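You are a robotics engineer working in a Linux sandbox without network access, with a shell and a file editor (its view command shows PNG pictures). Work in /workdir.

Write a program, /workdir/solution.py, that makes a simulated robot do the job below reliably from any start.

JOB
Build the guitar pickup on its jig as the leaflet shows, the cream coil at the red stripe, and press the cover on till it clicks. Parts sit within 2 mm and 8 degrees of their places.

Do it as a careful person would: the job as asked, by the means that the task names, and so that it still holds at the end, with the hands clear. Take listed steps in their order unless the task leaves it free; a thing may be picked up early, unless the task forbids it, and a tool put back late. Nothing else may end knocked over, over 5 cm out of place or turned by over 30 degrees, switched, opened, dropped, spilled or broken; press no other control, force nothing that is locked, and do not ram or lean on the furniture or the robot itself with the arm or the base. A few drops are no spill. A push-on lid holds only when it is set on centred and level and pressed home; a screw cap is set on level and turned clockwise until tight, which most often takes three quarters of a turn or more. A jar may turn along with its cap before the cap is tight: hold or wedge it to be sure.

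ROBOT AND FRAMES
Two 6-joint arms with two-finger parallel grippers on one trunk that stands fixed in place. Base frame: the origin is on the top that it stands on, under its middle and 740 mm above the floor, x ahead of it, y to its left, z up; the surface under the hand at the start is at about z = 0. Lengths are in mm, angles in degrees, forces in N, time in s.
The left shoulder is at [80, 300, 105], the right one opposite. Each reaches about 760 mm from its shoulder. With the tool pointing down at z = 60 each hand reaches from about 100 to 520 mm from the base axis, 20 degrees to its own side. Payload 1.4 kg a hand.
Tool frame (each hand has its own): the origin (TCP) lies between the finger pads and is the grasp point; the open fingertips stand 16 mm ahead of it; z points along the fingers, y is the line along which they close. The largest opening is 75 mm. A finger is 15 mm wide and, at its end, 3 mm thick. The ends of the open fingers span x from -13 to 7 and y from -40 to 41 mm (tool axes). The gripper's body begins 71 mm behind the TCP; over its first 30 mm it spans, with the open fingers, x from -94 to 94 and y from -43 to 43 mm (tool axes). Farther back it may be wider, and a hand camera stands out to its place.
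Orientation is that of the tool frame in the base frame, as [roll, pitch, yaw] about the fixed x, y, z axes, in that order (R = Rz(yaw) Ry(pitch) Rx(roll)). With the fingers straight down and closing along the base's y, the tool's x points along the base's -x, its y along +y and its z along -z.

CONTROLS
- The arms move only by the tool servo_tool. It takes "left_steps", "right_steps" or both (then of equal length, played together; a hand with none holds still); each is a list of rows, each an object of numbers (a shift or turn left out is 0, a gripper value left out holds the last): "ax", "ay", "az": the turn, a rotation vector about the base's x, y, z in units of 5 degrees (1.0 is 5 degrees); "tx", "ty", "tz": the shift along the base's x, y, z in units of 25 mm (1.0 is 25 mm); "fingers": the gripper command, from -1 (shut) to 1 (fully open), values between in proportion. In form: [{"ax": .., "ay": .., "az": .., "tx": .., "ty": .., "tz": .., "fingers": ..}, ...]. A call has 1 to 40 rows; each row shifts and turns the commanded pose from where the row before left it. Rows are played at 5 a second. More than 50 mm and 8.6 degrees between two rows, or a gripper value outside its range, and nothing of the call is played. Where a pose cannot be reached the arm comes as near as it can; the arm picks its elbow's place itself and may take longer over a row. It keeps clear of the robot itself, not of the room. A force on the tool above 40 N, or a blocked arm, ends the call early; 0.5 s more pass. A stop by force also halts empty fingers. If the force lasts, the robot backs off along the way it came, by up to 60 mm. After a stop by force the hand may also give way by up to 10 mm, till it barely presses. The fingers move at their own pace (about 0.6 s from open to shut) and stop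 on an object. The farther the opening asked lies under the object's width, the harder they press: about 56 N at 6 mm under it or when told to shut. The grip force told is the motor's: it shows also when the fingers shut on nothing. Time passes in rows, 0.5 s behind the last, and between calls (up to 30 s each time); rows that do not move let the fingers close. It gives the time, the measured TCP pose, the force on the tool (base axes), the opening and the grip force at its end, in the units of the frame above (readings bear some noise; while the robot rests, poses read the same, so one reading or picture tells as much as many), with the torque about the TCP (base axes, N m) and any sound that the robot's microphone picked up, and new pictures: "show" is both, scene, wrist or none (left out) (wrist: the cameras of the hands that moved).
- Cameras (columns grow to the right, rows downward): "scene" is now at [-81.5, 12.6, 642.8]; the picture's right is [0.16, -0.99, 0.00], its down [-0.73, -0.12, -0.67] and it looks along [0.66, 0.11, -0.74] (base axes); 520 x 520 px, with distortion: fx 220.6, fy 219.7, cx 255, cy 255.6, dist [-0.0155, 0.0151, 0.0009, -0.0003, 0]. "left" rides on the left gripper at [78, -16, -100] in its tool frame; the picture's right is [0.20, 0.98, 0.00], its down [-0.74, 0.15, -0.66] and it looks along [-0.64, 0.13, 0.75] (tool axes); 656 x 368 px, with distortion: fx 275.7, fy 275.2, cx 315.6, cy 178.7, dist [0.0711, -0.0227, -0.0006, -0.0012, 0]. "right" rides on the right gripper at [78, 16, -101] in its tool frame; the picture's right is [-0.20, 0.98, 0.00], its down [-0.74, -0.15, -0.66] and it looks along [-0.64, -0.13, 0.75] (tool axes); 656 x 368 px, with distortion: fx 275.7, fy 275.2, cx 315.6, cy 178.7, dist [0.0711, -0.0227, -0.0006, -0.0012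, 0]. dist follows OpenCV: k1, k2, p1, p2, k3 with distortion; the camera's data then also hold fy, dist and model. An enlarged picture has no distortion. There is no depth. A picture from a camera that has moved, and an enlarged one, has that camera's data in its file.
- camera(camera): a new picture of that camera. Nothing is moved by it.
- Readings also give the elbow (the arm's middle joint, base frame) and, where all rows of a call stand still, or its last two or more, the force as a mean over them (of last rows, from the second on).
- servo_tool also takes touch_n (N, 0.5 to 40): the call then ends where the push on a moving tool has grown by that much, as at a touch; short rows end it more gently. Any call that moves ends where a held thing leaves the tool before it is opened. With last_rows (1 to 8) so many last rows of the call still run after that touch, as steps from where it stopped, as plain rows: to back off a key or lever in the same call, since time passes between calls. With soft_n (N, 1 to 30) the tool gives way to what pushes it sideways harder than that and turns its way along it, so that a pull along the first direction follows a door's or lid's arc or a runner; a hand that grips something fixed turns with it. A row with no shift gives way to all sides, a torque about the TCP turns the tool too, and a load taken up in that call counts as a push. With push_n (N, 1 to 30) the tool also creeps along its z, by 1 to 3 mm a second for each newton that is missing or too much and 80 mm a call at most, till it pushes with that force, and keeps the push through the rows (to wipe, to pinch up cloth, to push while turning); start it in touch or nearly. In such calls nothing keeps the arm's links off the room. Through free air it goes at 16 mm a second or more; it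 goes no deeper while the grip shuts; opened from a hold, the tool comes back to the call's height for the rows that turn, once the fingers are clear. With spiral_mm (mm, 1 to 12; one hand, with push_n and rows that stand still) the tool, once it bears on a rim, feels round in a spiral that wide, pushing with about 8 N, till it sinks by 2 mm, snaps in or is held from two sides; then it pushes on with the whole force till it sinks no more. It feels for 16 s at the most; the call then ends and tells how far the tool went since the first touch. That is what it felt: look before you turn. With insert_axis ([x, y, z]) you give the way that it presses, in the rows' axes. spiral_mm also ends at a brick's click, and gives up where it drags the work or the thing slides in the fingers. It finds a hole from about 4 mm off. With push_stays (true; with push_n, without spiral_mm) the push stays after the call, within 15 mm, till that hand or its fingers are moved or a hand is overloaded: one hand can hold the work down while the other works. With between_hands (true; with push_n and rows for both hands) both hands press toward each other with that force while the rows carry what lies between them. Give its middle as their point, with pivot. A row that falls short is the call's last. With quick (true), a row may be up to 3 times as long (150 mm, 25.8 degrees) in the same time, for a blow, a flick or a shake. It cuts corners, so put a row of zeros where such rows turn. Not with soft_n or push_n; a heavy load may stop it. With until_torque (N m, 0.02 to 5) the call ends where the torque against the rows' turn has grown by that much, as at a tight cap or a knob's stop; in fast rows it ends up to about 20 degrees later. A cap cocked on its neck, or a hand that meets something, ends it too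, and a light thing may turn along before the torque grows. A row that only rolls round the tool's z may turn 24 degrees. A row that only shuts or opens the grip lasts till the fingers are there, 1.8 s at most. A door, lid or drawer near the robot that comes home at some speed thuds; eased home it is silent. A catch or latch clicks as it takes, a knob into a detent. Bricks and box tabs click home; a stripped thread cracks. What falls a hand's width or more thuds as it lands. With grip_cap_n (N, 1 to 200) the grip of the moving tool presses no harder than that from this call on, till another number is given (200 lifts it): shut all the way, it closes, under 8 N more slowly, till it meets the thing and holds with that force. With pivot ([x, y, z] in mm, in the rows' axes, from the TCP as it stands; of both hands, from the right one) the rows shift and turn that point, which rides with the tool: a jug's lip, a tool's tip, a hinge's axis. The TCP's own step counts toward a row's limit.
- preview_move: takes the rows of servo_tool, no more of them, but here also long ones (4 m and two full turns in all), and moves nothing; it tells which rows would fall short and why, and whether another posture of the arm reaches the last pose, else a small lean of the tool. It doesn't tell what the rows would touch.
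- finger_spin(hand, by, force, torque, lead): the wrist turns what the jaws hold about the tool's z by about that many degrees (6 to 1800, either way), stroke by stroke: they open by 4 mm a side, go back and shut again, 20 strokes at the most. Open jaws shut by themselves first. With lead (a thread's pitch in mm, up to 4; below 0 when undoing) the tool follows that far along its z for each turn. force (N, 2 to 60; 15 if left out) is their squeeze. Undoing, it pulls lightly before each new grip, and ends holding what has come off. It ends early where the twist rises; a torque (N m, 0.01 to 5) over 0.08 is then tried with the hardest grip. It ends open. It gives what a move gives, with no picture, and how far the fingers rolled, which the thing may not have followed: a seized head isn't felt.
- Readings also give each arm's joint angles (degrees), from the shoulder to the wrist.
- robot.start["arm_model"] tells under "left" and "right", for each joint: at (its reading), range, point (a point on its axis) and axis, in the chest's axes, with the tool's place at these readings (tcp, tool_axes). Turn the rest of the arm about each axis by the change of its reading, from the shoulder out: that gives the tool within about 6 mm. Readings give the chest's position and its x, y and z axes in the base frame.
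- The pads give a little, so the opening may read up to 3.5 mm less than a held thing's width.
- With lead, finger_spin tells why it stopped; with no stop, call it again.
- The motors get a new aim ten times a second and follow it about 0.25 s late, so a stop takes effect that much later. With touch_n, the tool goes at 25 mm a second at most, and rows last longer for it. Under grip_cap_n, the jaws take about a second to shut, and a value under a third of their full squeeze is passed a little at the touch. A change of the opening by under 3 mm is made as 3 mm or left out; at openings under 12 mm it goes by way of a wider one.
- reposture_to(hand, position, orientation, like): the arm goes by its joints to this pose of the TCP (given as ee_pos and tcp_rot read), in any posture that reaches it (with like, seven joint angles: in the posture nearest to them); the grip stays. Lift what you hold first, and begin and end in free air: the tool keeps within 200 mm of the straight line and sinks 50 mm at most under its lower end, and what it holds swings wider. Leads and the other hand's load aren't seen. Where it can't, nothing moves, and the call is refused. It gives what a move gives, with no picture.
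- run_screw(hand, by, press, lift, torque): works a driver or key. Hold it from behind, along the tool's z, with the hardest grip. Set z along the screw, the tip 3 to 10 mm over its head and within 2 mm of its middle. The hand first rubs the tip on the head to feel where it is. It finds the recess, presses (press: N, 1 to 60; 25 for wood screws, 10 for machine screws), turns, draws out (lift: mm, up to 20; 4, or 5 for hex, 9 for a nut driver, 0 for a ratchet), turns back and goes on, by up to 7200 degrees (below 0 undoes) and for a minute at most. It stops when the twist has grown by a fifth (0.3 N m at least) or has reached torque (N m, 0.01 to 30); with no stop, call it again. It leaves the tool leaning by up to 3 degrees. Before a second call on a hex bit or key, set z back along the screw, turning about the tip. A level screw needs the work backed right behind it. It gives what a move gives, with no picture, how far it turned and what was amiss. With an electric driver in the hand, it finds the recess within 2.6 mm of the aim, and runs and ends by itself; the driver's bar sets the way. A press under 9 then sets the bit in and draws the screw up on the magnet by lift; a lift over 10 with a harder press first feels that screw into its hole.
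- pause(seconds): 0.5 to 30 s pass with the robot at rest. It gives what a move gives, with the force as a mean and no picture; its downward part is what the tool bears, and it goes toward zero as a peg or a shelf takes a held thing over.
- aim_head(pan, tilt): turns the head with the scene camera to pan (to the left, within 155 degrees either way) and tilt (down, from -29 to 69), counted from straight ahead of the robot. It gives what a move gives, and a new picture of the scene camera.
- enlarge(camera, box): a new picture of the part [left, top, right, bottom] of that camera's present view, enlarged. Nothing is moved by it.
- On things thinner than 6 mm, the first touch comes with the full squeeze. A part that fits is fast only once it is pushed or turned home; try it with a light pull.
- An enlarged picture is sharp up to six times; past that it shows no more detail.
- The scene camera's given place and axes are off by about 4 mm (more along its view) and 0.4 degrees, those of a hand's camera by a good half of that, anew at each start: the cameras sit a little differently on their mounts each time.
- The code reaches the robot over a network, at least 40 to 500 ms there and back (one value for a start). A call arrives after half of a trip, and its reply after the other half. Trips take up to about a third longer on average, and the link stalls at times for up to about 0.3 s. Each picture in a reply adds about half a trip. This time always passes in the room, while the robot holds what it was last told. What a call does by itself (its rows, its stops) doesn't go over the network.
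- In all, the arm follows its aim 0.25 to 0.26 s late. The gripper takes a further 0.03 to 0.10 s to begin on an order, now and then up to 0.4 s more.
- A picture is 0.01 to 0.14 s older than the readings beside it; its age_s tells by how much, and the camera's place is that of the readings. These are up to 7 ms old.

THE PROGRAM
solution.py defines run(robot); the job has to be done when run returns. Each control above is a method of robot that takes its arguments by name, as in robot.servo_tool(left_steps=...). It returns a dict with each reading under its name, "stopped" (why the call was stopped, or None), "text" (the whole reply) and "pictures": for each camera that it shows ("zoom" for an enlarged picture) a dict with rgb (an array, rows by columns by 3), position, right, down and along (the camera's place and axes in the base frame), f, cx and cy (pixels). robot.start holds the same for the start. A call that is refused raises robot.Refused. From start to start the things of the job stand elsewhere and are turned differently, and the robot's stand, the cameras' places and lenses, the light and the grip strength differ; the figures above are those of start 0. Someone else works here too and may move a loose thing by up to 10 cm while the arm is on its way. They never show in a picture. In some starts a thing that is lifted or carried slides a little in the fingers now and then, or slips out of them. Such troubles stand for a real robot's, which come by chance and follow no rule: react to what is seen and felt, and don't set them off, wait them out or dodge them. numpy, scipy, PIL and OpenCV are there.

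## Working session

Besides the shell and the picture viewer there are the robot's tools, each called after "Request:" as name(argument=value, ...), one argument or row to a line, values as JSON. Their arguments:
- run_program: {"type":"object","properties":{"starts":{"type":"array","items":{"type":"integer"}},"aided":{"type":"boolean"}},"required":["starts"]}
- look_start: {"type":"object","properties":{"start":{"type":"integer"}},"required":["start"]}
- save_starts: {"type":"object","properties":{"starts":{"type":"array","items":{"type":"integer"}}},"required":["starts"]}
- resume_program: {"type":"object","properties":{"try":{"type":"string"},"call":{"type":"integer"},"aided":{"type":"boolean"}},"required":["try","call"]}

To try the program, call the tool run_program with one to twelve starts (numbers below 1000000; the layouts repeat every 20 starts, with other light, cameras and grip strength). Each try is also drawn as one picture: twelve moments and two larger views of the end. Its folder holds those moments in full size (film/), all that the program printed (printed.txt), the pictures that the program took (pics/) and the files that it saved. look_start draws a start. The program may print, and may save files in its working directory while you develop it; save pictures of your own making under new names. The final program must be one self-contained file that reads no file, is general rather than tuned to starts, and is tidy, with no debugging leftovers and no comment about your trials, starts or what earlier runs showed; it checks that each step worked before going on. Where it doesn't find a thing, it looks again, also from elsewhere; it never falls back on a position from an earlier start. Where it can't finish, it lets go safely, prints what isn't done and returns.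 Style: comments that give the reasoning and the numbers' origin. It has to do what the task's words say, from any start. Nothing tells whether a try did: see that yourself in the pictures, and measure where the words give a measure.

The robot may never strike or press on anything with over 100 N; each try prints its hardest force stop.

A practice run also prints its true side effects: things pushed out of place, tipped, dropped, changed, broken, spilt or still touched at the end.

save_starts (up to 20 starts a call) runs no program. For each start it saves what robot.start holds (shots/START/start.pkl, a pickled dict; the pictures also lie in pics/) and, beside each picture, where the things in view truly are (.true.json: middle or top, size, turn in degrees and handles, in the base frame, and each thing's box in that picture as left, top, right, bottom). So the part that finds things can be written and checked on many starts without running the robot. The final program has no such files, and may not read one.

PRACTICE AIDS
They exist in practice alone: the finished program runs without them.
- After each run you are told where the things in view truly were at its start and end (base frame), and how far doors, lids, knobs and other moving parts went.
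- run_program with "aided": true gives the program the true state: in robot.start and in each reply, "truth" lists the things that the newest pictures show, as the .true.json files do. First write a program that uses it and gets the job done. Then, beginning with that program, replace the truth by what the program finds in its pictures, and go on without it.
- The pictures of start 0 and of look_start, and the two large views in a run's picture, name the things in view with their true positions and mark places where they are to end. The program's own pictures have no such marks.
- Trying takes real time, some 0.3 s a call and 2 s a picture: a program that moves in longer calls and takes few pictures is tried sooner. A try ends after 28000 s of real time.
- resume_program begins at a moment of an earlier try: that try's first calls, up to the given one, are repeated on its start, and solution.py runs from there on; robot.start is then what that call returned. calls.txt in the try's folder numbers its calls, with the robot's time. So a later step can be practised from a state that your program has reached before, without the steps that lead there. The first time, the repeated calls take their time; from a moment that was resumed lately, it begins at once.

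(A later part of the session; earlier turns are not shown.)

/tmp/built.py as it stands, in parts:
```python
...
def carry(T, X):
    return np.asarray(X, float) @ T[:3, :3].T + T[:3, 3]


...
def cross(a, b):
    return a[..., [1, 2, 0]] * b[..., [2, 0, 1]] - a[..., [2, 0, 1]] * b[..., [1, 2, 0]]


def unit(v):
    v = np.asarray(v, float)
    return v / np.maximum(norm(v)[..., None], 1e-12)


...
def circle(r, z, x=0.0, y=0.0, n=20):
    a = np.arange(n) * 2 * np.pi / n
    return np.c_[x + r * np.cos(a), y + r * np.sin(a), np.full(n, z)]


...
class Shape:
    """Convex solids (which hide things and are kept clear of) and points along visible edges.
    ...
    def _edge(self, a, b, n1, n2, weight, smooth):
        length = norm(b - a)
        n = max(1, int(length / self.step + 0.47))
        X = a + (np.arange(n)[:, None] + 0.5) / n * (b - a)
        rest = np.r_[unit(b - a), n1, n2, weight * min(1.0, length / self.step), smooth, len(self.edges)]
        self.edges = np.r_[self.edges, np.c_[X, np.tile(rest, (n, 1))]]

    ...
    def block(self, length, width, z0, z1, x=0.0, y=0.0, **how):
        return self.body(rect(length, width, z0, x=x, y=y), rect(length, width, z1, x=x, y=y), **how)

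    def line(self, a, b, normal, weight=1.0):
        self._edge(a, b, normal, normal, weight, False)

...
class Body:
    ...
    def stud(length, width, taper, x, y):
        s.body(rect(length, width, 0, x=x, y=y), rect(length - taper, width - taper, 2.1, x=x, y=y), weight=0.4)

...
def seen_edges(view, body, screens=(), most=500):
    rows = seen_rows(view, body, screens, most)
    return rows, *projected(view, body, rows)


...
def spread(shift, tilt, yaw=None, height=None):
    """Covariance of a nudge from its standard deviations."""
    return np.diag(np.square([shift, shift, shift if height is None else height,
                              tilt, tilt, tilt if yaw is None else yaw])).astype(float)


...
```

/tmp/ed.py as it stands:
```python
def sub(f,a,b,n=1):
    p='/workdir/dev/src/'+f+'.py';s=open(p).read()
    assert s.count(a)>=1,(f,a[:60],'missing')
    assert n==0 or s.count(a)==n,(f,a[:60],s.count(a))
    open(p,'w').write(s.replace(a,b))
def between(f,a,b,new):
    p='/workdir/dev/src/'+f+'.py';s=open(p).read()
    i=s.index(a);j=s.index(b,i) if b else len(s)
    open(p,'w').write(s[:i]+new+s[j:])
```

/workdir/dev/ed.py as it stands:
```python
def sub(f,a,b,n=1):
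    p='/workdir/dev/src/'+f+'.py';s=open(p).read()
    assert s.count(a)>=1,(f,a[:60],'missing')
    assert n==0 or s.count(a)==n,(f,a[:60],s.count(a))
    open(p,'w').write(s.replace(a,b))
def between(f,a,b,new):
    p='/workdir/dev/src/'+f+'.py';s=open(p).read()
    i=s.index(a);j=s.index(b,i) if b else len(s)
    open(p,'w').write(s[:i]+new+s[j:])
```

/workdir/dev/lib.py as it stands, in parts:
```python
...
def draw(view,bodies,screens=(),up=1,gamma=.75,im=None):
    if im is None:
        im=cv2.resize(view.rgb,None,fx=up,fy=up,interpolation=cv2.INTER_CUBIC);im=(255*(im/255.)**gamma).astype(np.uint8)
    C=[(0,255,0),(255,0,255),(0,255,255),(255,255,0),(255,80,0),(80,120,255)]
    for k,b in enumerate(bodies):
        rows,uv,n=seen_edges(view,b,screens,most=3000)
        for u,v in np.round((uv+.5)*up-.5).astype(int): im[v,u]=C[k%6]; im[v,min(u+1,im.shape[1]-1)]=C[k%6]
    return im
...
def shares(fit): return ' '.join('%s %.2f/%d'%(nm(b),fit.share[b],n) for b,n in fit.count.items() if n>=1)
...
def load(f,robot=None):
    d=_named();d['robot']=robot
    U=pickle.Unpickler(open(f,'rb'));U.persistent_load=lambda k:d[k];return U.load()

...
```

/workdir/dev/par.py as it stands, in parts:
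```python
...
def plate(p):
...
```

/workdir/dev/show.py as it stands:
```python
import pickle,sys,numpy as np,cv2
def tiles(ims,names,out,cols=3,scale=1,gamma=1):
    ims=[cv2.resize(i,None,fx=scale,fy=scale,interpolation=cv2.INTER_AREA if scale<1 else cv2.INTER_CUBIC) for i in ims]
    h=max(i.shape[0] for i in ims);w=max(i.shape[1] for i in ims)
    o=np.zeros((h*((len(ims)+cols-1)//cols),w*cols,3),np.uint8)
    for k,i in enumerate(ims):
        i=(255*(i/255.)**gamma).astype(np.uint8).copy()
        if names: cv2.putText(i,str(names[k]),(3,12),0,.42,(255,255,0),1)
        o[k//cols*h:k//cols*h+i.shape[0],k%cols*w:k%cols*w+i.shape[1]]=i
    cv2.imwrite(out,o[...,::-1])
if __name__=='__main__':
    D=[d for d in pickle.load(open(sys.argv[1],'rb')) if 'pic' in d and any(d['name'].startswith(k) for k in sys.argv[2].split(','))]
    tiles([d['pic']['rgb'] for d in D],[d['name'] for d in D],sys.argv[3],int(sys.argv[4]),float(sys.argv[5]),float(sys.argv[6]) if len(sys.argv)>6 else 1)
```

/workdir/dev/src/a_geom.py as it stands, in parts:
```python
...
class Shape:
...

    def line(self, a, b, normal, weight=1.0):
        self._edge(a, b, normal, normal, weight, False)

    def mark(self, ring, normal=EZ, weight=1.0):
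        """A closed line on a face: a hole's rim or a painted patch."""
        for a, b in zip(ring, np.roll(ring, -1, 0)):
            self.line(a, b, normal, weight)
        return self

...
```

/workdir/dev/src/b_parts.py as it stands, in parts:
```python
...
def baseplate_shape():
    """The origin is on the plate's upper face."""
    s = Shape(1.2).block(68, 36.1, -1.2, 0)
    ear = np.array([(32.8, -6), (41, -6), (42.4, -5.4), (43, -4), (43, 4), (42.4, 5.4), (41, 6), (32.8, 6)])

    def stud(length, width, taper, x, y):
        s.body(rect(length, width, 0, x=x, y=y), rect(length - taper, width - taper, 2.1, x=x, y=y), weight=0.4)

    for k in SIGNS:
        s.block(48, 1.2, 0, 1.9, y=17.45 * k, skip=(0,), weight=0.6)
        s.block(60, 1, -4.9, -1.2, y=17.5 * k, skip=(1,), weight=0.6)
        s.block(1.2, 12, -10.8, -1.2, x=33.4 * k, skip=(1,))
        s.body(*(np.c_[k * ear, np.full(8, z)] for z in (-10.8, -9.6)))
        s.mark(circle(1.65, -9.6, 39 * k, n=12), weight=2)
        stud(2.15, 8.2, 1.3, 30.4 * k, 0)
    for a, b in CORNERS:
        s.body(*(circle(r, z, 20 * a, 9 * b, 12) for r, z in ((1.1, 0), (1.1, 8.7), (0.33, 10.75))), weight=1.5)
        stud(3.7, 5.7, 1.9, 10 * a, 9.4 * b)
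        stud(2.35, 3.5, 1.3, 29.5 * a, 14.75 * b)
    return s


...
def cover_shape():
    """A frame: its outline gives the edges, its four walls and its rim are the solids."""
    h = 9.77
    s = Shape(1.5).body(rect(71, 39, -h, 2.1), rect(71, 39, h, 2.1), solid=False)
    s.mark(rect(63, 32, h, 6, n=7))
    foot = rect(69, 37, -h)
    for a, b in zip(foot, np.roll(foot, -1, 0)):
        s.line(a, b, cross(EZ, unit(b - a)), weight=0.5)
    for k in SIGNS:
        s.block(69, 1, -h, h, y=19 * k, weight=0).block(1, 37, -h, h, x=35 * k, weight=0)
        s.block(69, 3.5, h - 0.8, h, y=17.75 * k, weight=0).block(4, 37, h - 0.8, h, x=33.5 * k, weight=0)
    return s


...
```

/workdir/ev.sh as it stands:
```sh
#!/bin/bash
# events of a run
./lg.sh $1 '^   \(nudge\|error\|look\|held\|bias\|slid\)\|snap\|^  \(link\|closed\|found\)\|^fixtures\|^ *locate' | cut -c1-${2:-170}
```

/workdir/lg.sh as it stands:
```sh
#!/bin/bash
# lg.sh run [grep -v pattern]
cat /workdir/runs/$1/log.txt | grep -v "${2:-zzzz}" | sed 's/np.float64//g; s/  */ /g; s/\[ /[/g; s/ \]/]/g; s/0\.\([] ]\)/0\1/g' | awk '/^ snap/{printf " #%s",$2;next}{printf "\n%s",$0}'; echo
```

View /tmp/a.png

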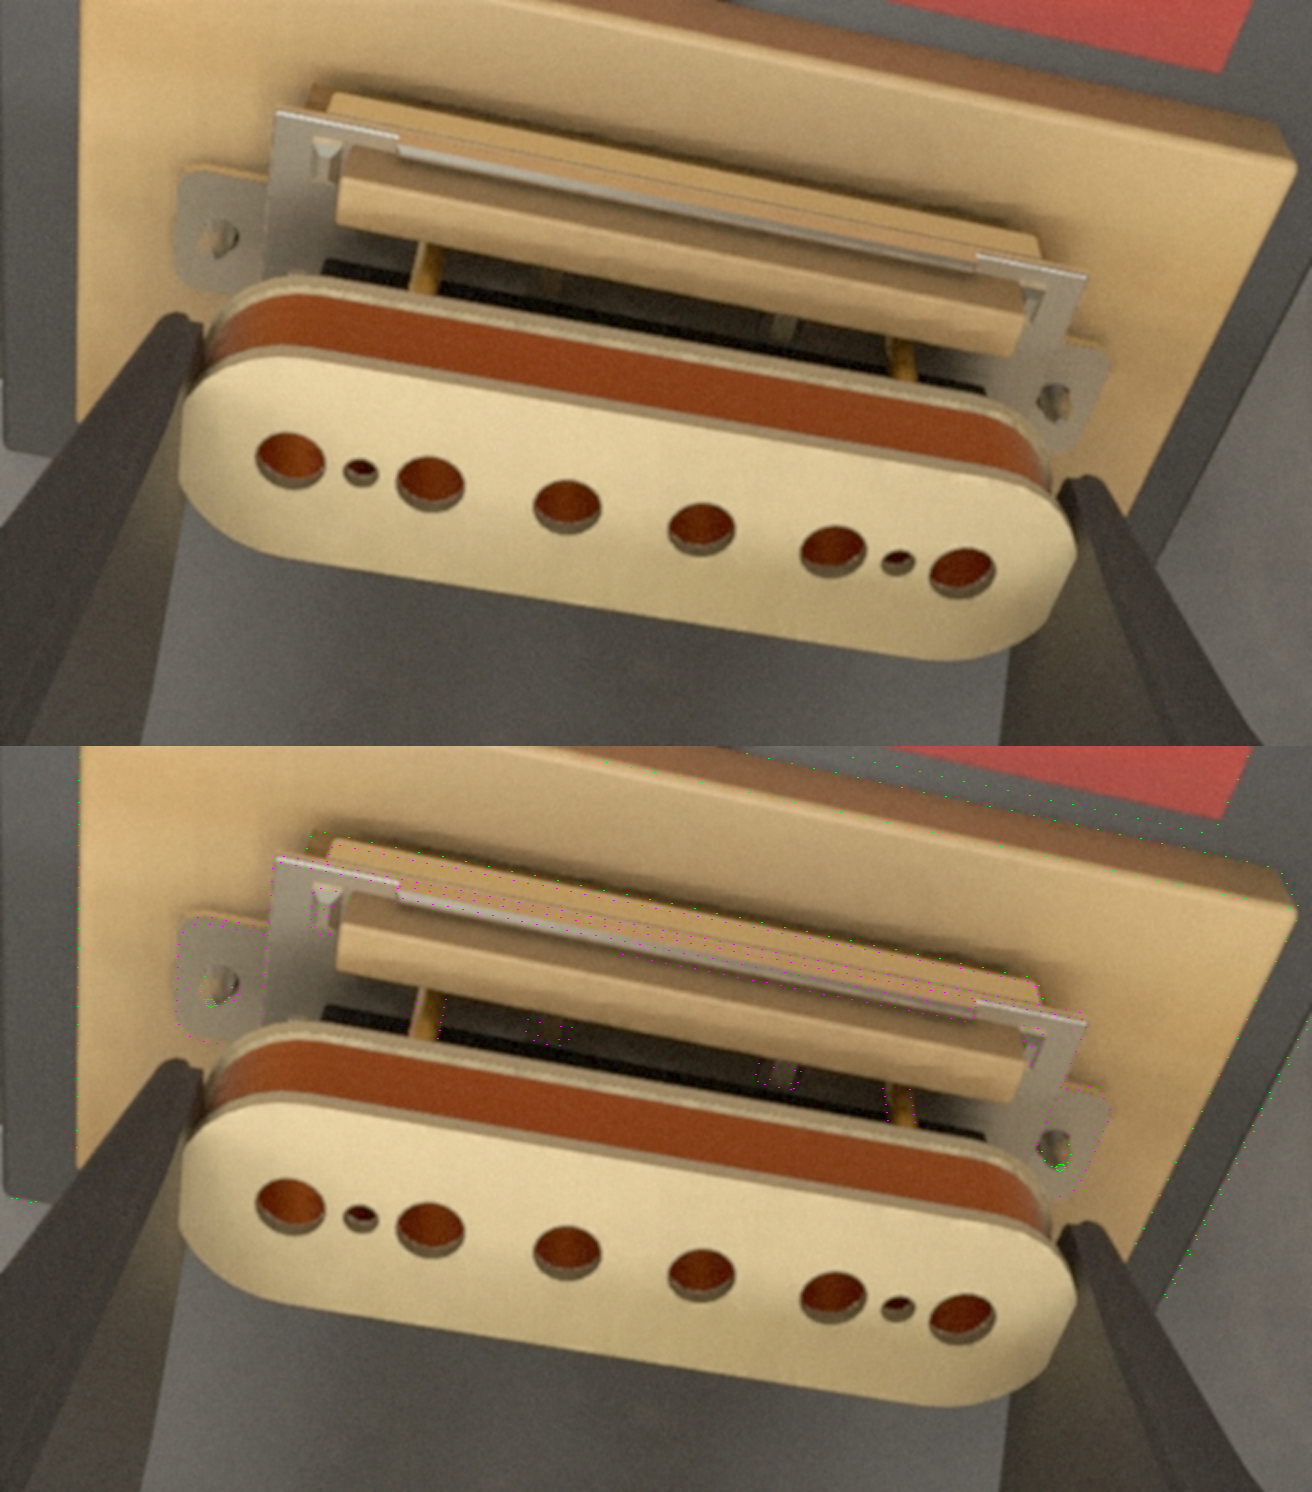

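```bash
cd /workdir; cat > dev/t_v.py <<'E'
import sys; sys.path.insert(0,'/workdir/dev')
import os; os.environ['NOSNAP']='1'
from lib import *
import lib; lib.log=lambda *a:0
job,arm,v,near,sought=load(sys.argv[1])
jig=job.table.fixtures[0];plate=job.table.seats[0].part;sc=job.screens
def dots(bs,up=6):
    im=draw(v,[],up=up)
    for b,c in zip(bs,((0,255,0),(255,0,255),(0,255,255))):
        rows,uv,n=seen_edges(v,b,sc,most=3000)
        for p in np.round((uv+.5)*up-.5).astype(int): cv2.circle(im,tuple(p.tolist()),2,c,-1)
    return im
fit=Fit({arm:arm.J@arm.doubt@arm.J.T},[(v,jig,sc)],(8,5,3.5,2.5,2,2));print(shares(fit))
T=plate.T;plate.T=job.table.seats[0].T
a=dots([jig,plate])
plate.T=T
fit=Fit({plate:plate.cov},[(v,plate,sc)],(3.5,2.5,2,2))
print(shares(fit),carry(inv(jig.T),plate.p))
b=dots([jig,plate])
c=lambda im:im[180:1000,450:1700]
cv2.imwrite('/tmp/a.png',np.vstack([c(a),c(b)])[...,::-1])
E
rm -f /tmp/a.png; python3 dev/t_v.py runs/030_start1/o/057.pkl
```

```text
jig 0.57/146
baseplate 0.38/134 [-0.06  1.03 33.13]
```

View /tmp/a.png

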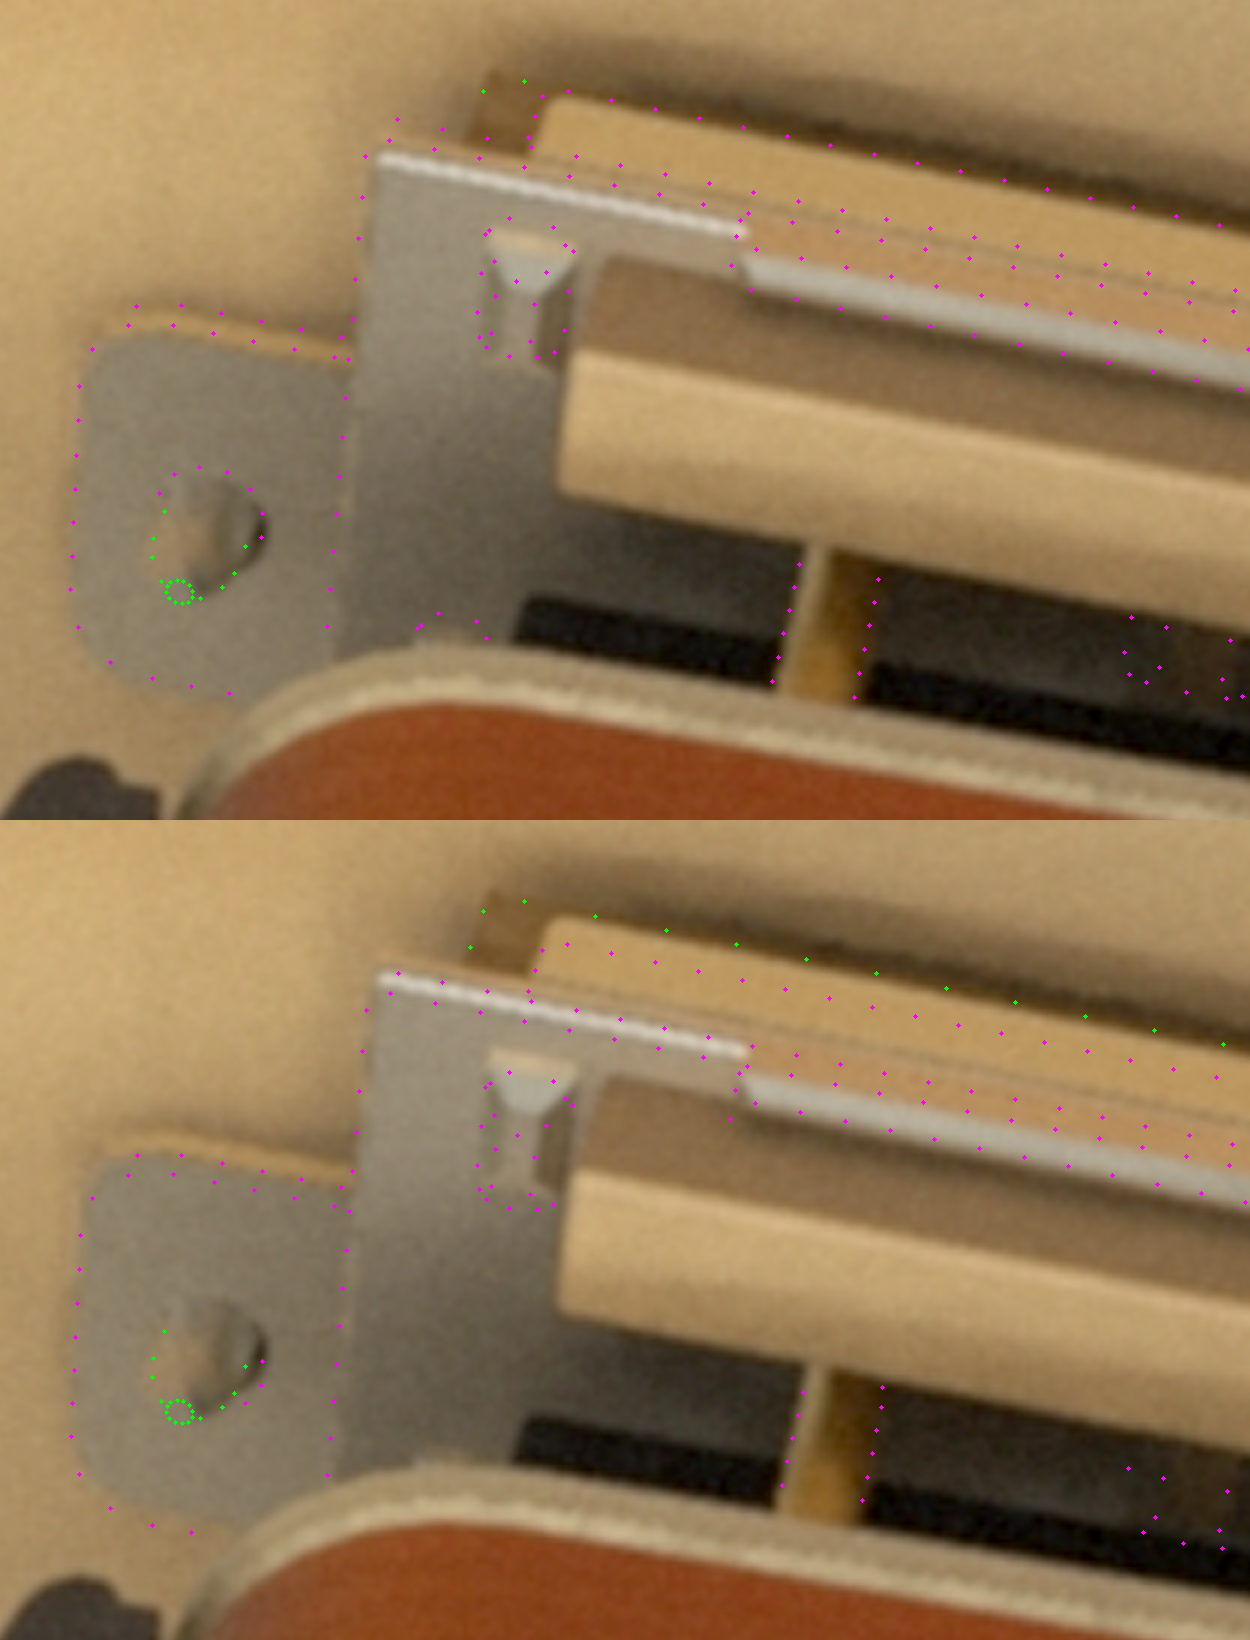

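```bash
cd /workdir; cat > /tmp/e1.py <<'E'
import sys; sys.path.insert(0,'/workdir/dev')
from ed import *
sub('b_parts','''    s = Shape(1.2).block(68, 36.1, -1.2, 0)
''','''    s = Shape(1.2).block(68, 36.1, -1.2, 0, weight=0)
''')
sub('b_parts','''        stud(2.15, 8.2, 1.3, 30.4 * k, 0)
    for a, b in CORNERS:
''','''        stud(2.15, 8.2, 1.3, 30.4 * k, 0)
        s.line(np.array([34 * k, -18, 0]), np.array([34 * k, 18, 0]), EZ, k * EX)
    for a, b in CORNERS:
        # Between the corners the plate's side is flush with the rim and the skirt, and shows no edge.
        s.line(np.array([24 * a, 17.9 * b, 0]), np.array([34 * a, 17.9 * b, 0]), EZ, b * EY, 0.6)
''')
sub('a_geom','''    def line(self, a, b, normal, weight=1.0):
        self._edge(a, b, normal, normal, weight, False)
''','''    def line(self, a, b, n1, n2, weight=1.0):
        self._edge(a, b, n1, n2, weight, False)
''')
sub('a_geom','self.line(a, b, normal, weight)','self.line(a, b, normal, normal, weight)')
sub('b_parts','s.line(a, b, cross(EZ, unit(b - a)), weight=0.5)','s.line(a, b, *[cross(EZ, unit(b - a))] * 2, weight=0.5)')
E
cp -r dev/src /tmp/src_backup_2030; python3 /tmp/e1.py
cat > dev/t_bias3.py <<'E'
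import sys; sys.path.insert(0,'/workdir/dev')
import os; os.environ['NOSNAP']='1'
from lib import *
import lib; lib.log=lambda *a:0
for run in sorted(glob.glob('/workdir/runs/0[23][089]*')):
  row=[]
  for f in sorted(glob.glob(run+'/o/*placed.pkl')):
    try: job,arm,part,seat=load(f)
    except Exception as e: continue
    if part.kind is POLE or not hasattr(job,'screens'): continue
    jig=job.table.fixtures[0];plate=job.table.seats[0].part or part;v=job.view;sc=job.screens
    plate.T=job.table.seats[0].T
    fit=Fit({arm:spread(1,.4),plate:spread(float(sys.argv[1]),.1,.4,.1)},[(v,jig,sc),(v,plate,sc)],(8,5,3.5,2.5,2,2));a=carry(inv(jig.T),plate.p)
    row.append('%s %5.2f %5.2f %.2f'%(seat.name[:2],a[0],a[1],fit.share[plate]))
  if row: print(run[14:25],' | '.join(row))
E
python3 dev/t_bias3.py 0.4;python3 dev/t_bias3.py 0.2
```

```text
028_start0 ba -0.26 -0.22 0.74 | ma -0.27 -0.09 0.77 | sp -0.18 -0.35 0.80 | sp -0.28  0.45 0.76 | cr -0.26  0.42 0.73 | bl -0.24  0.43 0.71
028_start2 ba -0.22  0.27 0.78 | ma -0.29  0.34 0.79 | sp -0.22 -0.38 0.81 | sp -0.20  0.47 0.73 | cr -0.23  0.41 0.72
028_start4 ba -0.33  0.09 0.76 | ma -0.30  0.39 0.72 | sp -0.22 -0.17 0.82 | sp -0.12  0.46 0.77 | cr -0.17  0.44 0.70 | bl  0.02  0.47 0.78
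028_start6 ba -0.11  0.22 0.75 | ma -0.08  0.19 0.74 | sp -0.17 -0.36 0.84 | sp -0.03  0.45 0.73 | cr  0.16  0.35 0.76 | bl  0.29  0.16 0.70
030_start1 ba -0.22  0.00 0.70 | ma -0.25 -0.04 0.73 | sp -0.24 -0.35 0.77 | sp -0.16  0.43 0.72 | cr -0.20  0.06 0.72 | bl -0.23  0.18 0.71
030_start16 ba  0.34  0.25 0.77 | ma -0.25  0.11 0.76 | sp -0.19 -0.37 0.83 | sp -0.24  0.48 0.78 | cr -0.18  0.46 0.71
030_start19 ba -0.16  0.05 0.71 | ma -0.12 -0.22 0.79 | sp -0.11 -0.37 0.80 | sp -0.00  0.50 0.71 | cr  0.27 -0.13 0.69 | bl  0.24  0.18 0.49
030_start2 ba -0.27  0.32 0.77 | ma -0.21  0.31 0.78 | sp -0.25 -0.33 0.83 | sp -0.28  0.46 0.78 | cr -0.28  0.41 0.72
030_start3 ba  0.19  0.35 0.72 | ma  0.23  0.41 0.80 | sp  0.17 -0.34 0.80 | sp  0.18  0.47 0.73 | cr  0.23  0.43 0.72
030_start8 ba -0.21 -0.21 0.74 | ma -0.19 -0.24 0.75 | sp -0.30 -0.25 0.80 | sp -0.35  0.38 0.77 | cr -0.16  0.37 0.72 | bl -0.19  0.46 0.84
028_start0 ba -0.18 -0.16 0.73 | ma -0.12 -0.06 0.76 | sp -0.11 -0.26 0.81 | sp -0.09  0.34 0.76 | cr -0.19  0.25 0.70 | bl -0.16  0.32 0.68
028_start2 ba -0.17  0.21 0.78 | ma -0.08  0.25 0.78 | sp -0.13 -0.29 0.82 | sp -0.07  0.33 0.75 | cr -0.13  0.30 0.70
028_start4 ba -0.23  0.07 0.76 | ma -0.11  0.30 0.71 | sp -0.13 -0.14 0.82 | sp -0.04  0.35 0.75 | cr -0.10  0.34 0.67 | bl  0.00  0.34 0.74
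028_start6 ba -0.08  0.18 0.75 | ma -0.04  0.14 0.74 | sp -0.10 -0.27 0.83 | sp -0.00  0.32 0.71 | cr  0.05  0.24 0.75 | bl  0.14  0.16 0.67
030_start1 ba -0.16  0.01 0.71 | ma -0.07 -0.03 0.73 | sp -0.09 -0.27 0.76 | sp -0.07  0.33 0.68 | cr -0.14  0.04 0.73 | bl -0.16  0.13 0.70
030_start16 ba  0.24  0.18 0.75 | ma -0.09  0.10 0.76 | sp -0.12 -0.29 0.82 | sp -0.12  0.38 0.80 | cr -0.11  0.35 0.69
030_start19 ba -0.09  0.03 0.71 | ma -0.08 -0.18 0.78 | sp -0.06 -0.28 0.80 | sp  0.02  0.35 0.69 | cr  0.17 -0.09 0.68 | bl  0.13  0.13 0.46
030_start2 ba -0.20  0.25 0.77 | ma -0.09  0.25 0.80 | sp -0.12 -0.27 0.83 | sp -0.11  0.35 0.76 | cr -0.19  0.29 0.71
030_start3 ba  0.13  0.26 0.72 | ma  0.16  0.30 0.80 | sp  0.04 -0.25 0.80 | sp  0.09  0.34 0.73 | cr  0.16  0.33 0.70
030_start8 ba -0.14 -0.15 0.73 | ma -0.08 -0.19 0.75 | sp -0.13 -0.19 0.79 | sp -0.13  0.31 0.76 | cr -0.12  0.30 0.68 | bl -0.13  0.33 0.72
```

```bash
cd /workdir; ./ev.sh 030_start16 200 | awk '/== 5 black coil try 0/,0' | head -50; echo; ./ev.sh 030_start2 200 | awk '/== 5 black coil try 0/,0' | head -40
```

```text
== 5 black coil try 0 call 154 t 285.0 cpu 36
grip bobbin [162.23 192.69 8.64] [-0 1. 0] True right cost 2.2 66.7 73.7 tool [0.19 -0.98 0 0.56 0.11 -0.82]
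STOPPED None 74.8 [1.2, -2.2, 1.3] [3.4 -2.55 -1.8 6.73 -1.16 4.01] t: 308.1
left_ee_pos: [117.2, 518.3, 151.1]
left_tcp_rot: [-178.9, -0.6, -101.5]
left_force: [0.5, -1.8, -1.4]
left_moment: [0.02, 0.08, 0.04]
left_grip_width: 75.0
left_finger_force: 0.0
left_joint angles: [-76.5, 0.1, 0.0, 98.6, 81.8, 88.8, 2.0]
left_elbow: [64.9, 319.9, 368.9]
right_ee_pos: [130.
TROUBLE the arm has not followed call 161
== 5 black coil try 1 call 161 t 309.2 cpu 37
FOLDED 1
STOPPED None 74.8 [-0.3, 1.6, 1.2] [113.01 -0.38 -0.5 0.24 10.71 -29.66] t: 314.1
left_ee_pos: [117.3, 518.4, 151.1]
left_tcp_rot: [-178.8, -0.6, -101.5]
left_force: [-0.4, -2.3, -0.5]
left_moment: [0.02, 0.05, 0.06]
left_grip_width: 75.0
left_finger_force: 0.1
left_joint angles: [-76.5, 0.2, 0.0, 98.6, 81.8, 88.8, 2.0]
left_elbow: [64.9, 319.9, 368.9]
right_ee_pos: [86.
TROUBLE the arm has not followed call 163
== 5 black coil try 2 call 163 t 315.2 cpu 37
STOPPED None 74.8 [-0.7, 0.6, -0.6] [172.29 -0.41 -0.47 0.18 10.63 -29.08] t: 316.8
left_ee_pos: [117.3, 518.4, 151.1]
left_tcp_rot: [-178.8, -0.6, -101.5]
left_force: [-0.6, -1.8, -0.7]
left_moment: [0.02, 0.05, 0.02]
left_grip_width: 75.0
left_finger_force: 0.0
left_joint angles: [-76.5, 0.2, 0.0, 98.6, 81.8, 88.8, 1.9]
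left_elbow: [64.9, 319.9, 368.9]
right_ee_pos: [86.
TROUBLE the arm has not followed call 165
== 5 black coil try 3 call 165 t 317.8 cpu 37
STOPPED None 74.8 [0.0, 0.1, 0.2] [172.4 -0.33 -0.6 0.28 10.65 -28.77] t: 319.4
left_ee_pos: [117.3, 518.5, 151.1]
left_tcp_rot: [-178.8, -0.6, -101.5]
left_force: [-0.1, -1.5, -1.1]
left_moment: [-0.01, 0.02, 0.06]
left_grip_width: 75.0
left_finger_force: 0.2
left_joint angles: [-76.5, 0.2, 0.0, 98.6, 81.8, 88.8, 1.9]
left_elbow: [64.9, 319.9, 368.9]
right_ee_pos: [85
TROUBLE the arm has not followed call 167

== 5 black coil try 0 call 177 t 304.6 cpu 47
grip bobbin [154.75 322.23 8.67] [-0 1. 0] True left cost 4.6 66.7 73.7 tool [0.12 0.99 -0 -0.57 0.07 -0.82]
TROUBLE the fingers have not closed on the part call 197
== 5 black coil try 1 call 197 t 340.0 cpu 49
MAP bob0.46 co 0.74 pog0.83 pog0.80 pog0.79 pog0.76 pos0.75 pog0.69 pog0.67 pos0.66 pos0.61 pos0.56 pos0.55 pos0.49 pos0.39 pos0.38
grip bobbin [141.77 337.78 8.63] [-0 1. 0] True left cost 3.9 66.7 73.7 tool [-0.24 0.97 -0 -0.56 -0.14 -0.82]
TROUBLE the fingers have not closed on the part call 223
== 5 black coil try 2 call 223 t 382.8 cpu 60
MAP co 0.74 pog0.83 pog0.79 pog0.79 pog0.75 pos0.74 pos0.68 pog0.68 pog0.66 pos0.60 pos0.57 pos0.54 pos0.49 pos0.39 pos0.37
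SEARCH 0
MAP co 0.74 pog0.83 pog0.79 pog0.79 pog0.76 pos0.74 pos0.69 pog0.69 pog0.66 pos0.60 pos0.57 pos0.56 pos0.51 pos0.38 pos0.38
SEARCH 1
SWEEP [257.17 278.49 15.] []
SWEEP [157.17 278.49 15.] [('black', array([111.72, 311.94, 8.67]), (0.51))]
TROUBLE no grip takes the black coil call 258
== 5 black coil try 3 call 258 t 430.5 cpu 87
MAP co 0.74 pog0.83 pog0.79 pog0.79 pog0.76 pos0.74 pog0.68 pog0.67 pos0.67 pos0.60 pos0.57 pos0.55 pos0.49 pos0.39 pos0.37
SEARCH 1
SWEEP [257.17 278.49 15.] []
SWEEP [157.17 278.49 15.] [('black', array([108.69, 307.19, 8.67]), (0.57))]
TROUBLE no grip takes the black coil call 279
== 5 black coil try 4 call 279 t 470.1 cpu 105
MAP co 0.74 pog0.83 pog0.79 pog0.79 pog0.76 pos0.74 pos0.70 pog0.69 pog0.66 pos0.60 pos0.55 pos0.55 pos0.50 pos0.38 pos0.37
SEARCH 1
SWEEP [257.17 278.49 15.] []
SWEEP [157.17 278.49 15.] [('black', array([112.36, 312.72, 8.66]), (0.54))]
TROUBLE no grip takes the black coil call 300
== 5 black coil try 5 call 300 t 508.8 cpu 122
MAP co 0.74 pog0.83 pog0.79 pog0.79 pog0.77 pos0.74 pos0.69 pog0.68 pog0.66 pos0.61 pos0.56 pos0.55 pos0.49 pos0.39 pos0.38
SEARCH 1
SWEEP [257.17 278.49 15.] []
SWEEP [157.17 278.49 15.] [('black', array([111.74, 311.99, 8.65]), (0.55))]
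TROUBLE no grip takes the black coil call 321
== 5 black coil try 6 call 321 t 548.5 cpu 141
MAP co 0.74 pog0.83 pog0.79 pog0.79 pog0.77 pos0.75 pog0.68 pog0.67 pos0.66 pos0.60 pos0.57 pos0.56 pos0.49 pos0.38 pos0.38
SEARCH 1
SWEEP [257.17 278.49 15.] []
SWEEP [157.17 278.49 15.] [('black', array([110.4 , 310.13, 8.66]), (0.53))]
TROUBLE no grip takes the black coil call 342
== 5 black coil try 7 call 342 t 587.1 cpu 159
```

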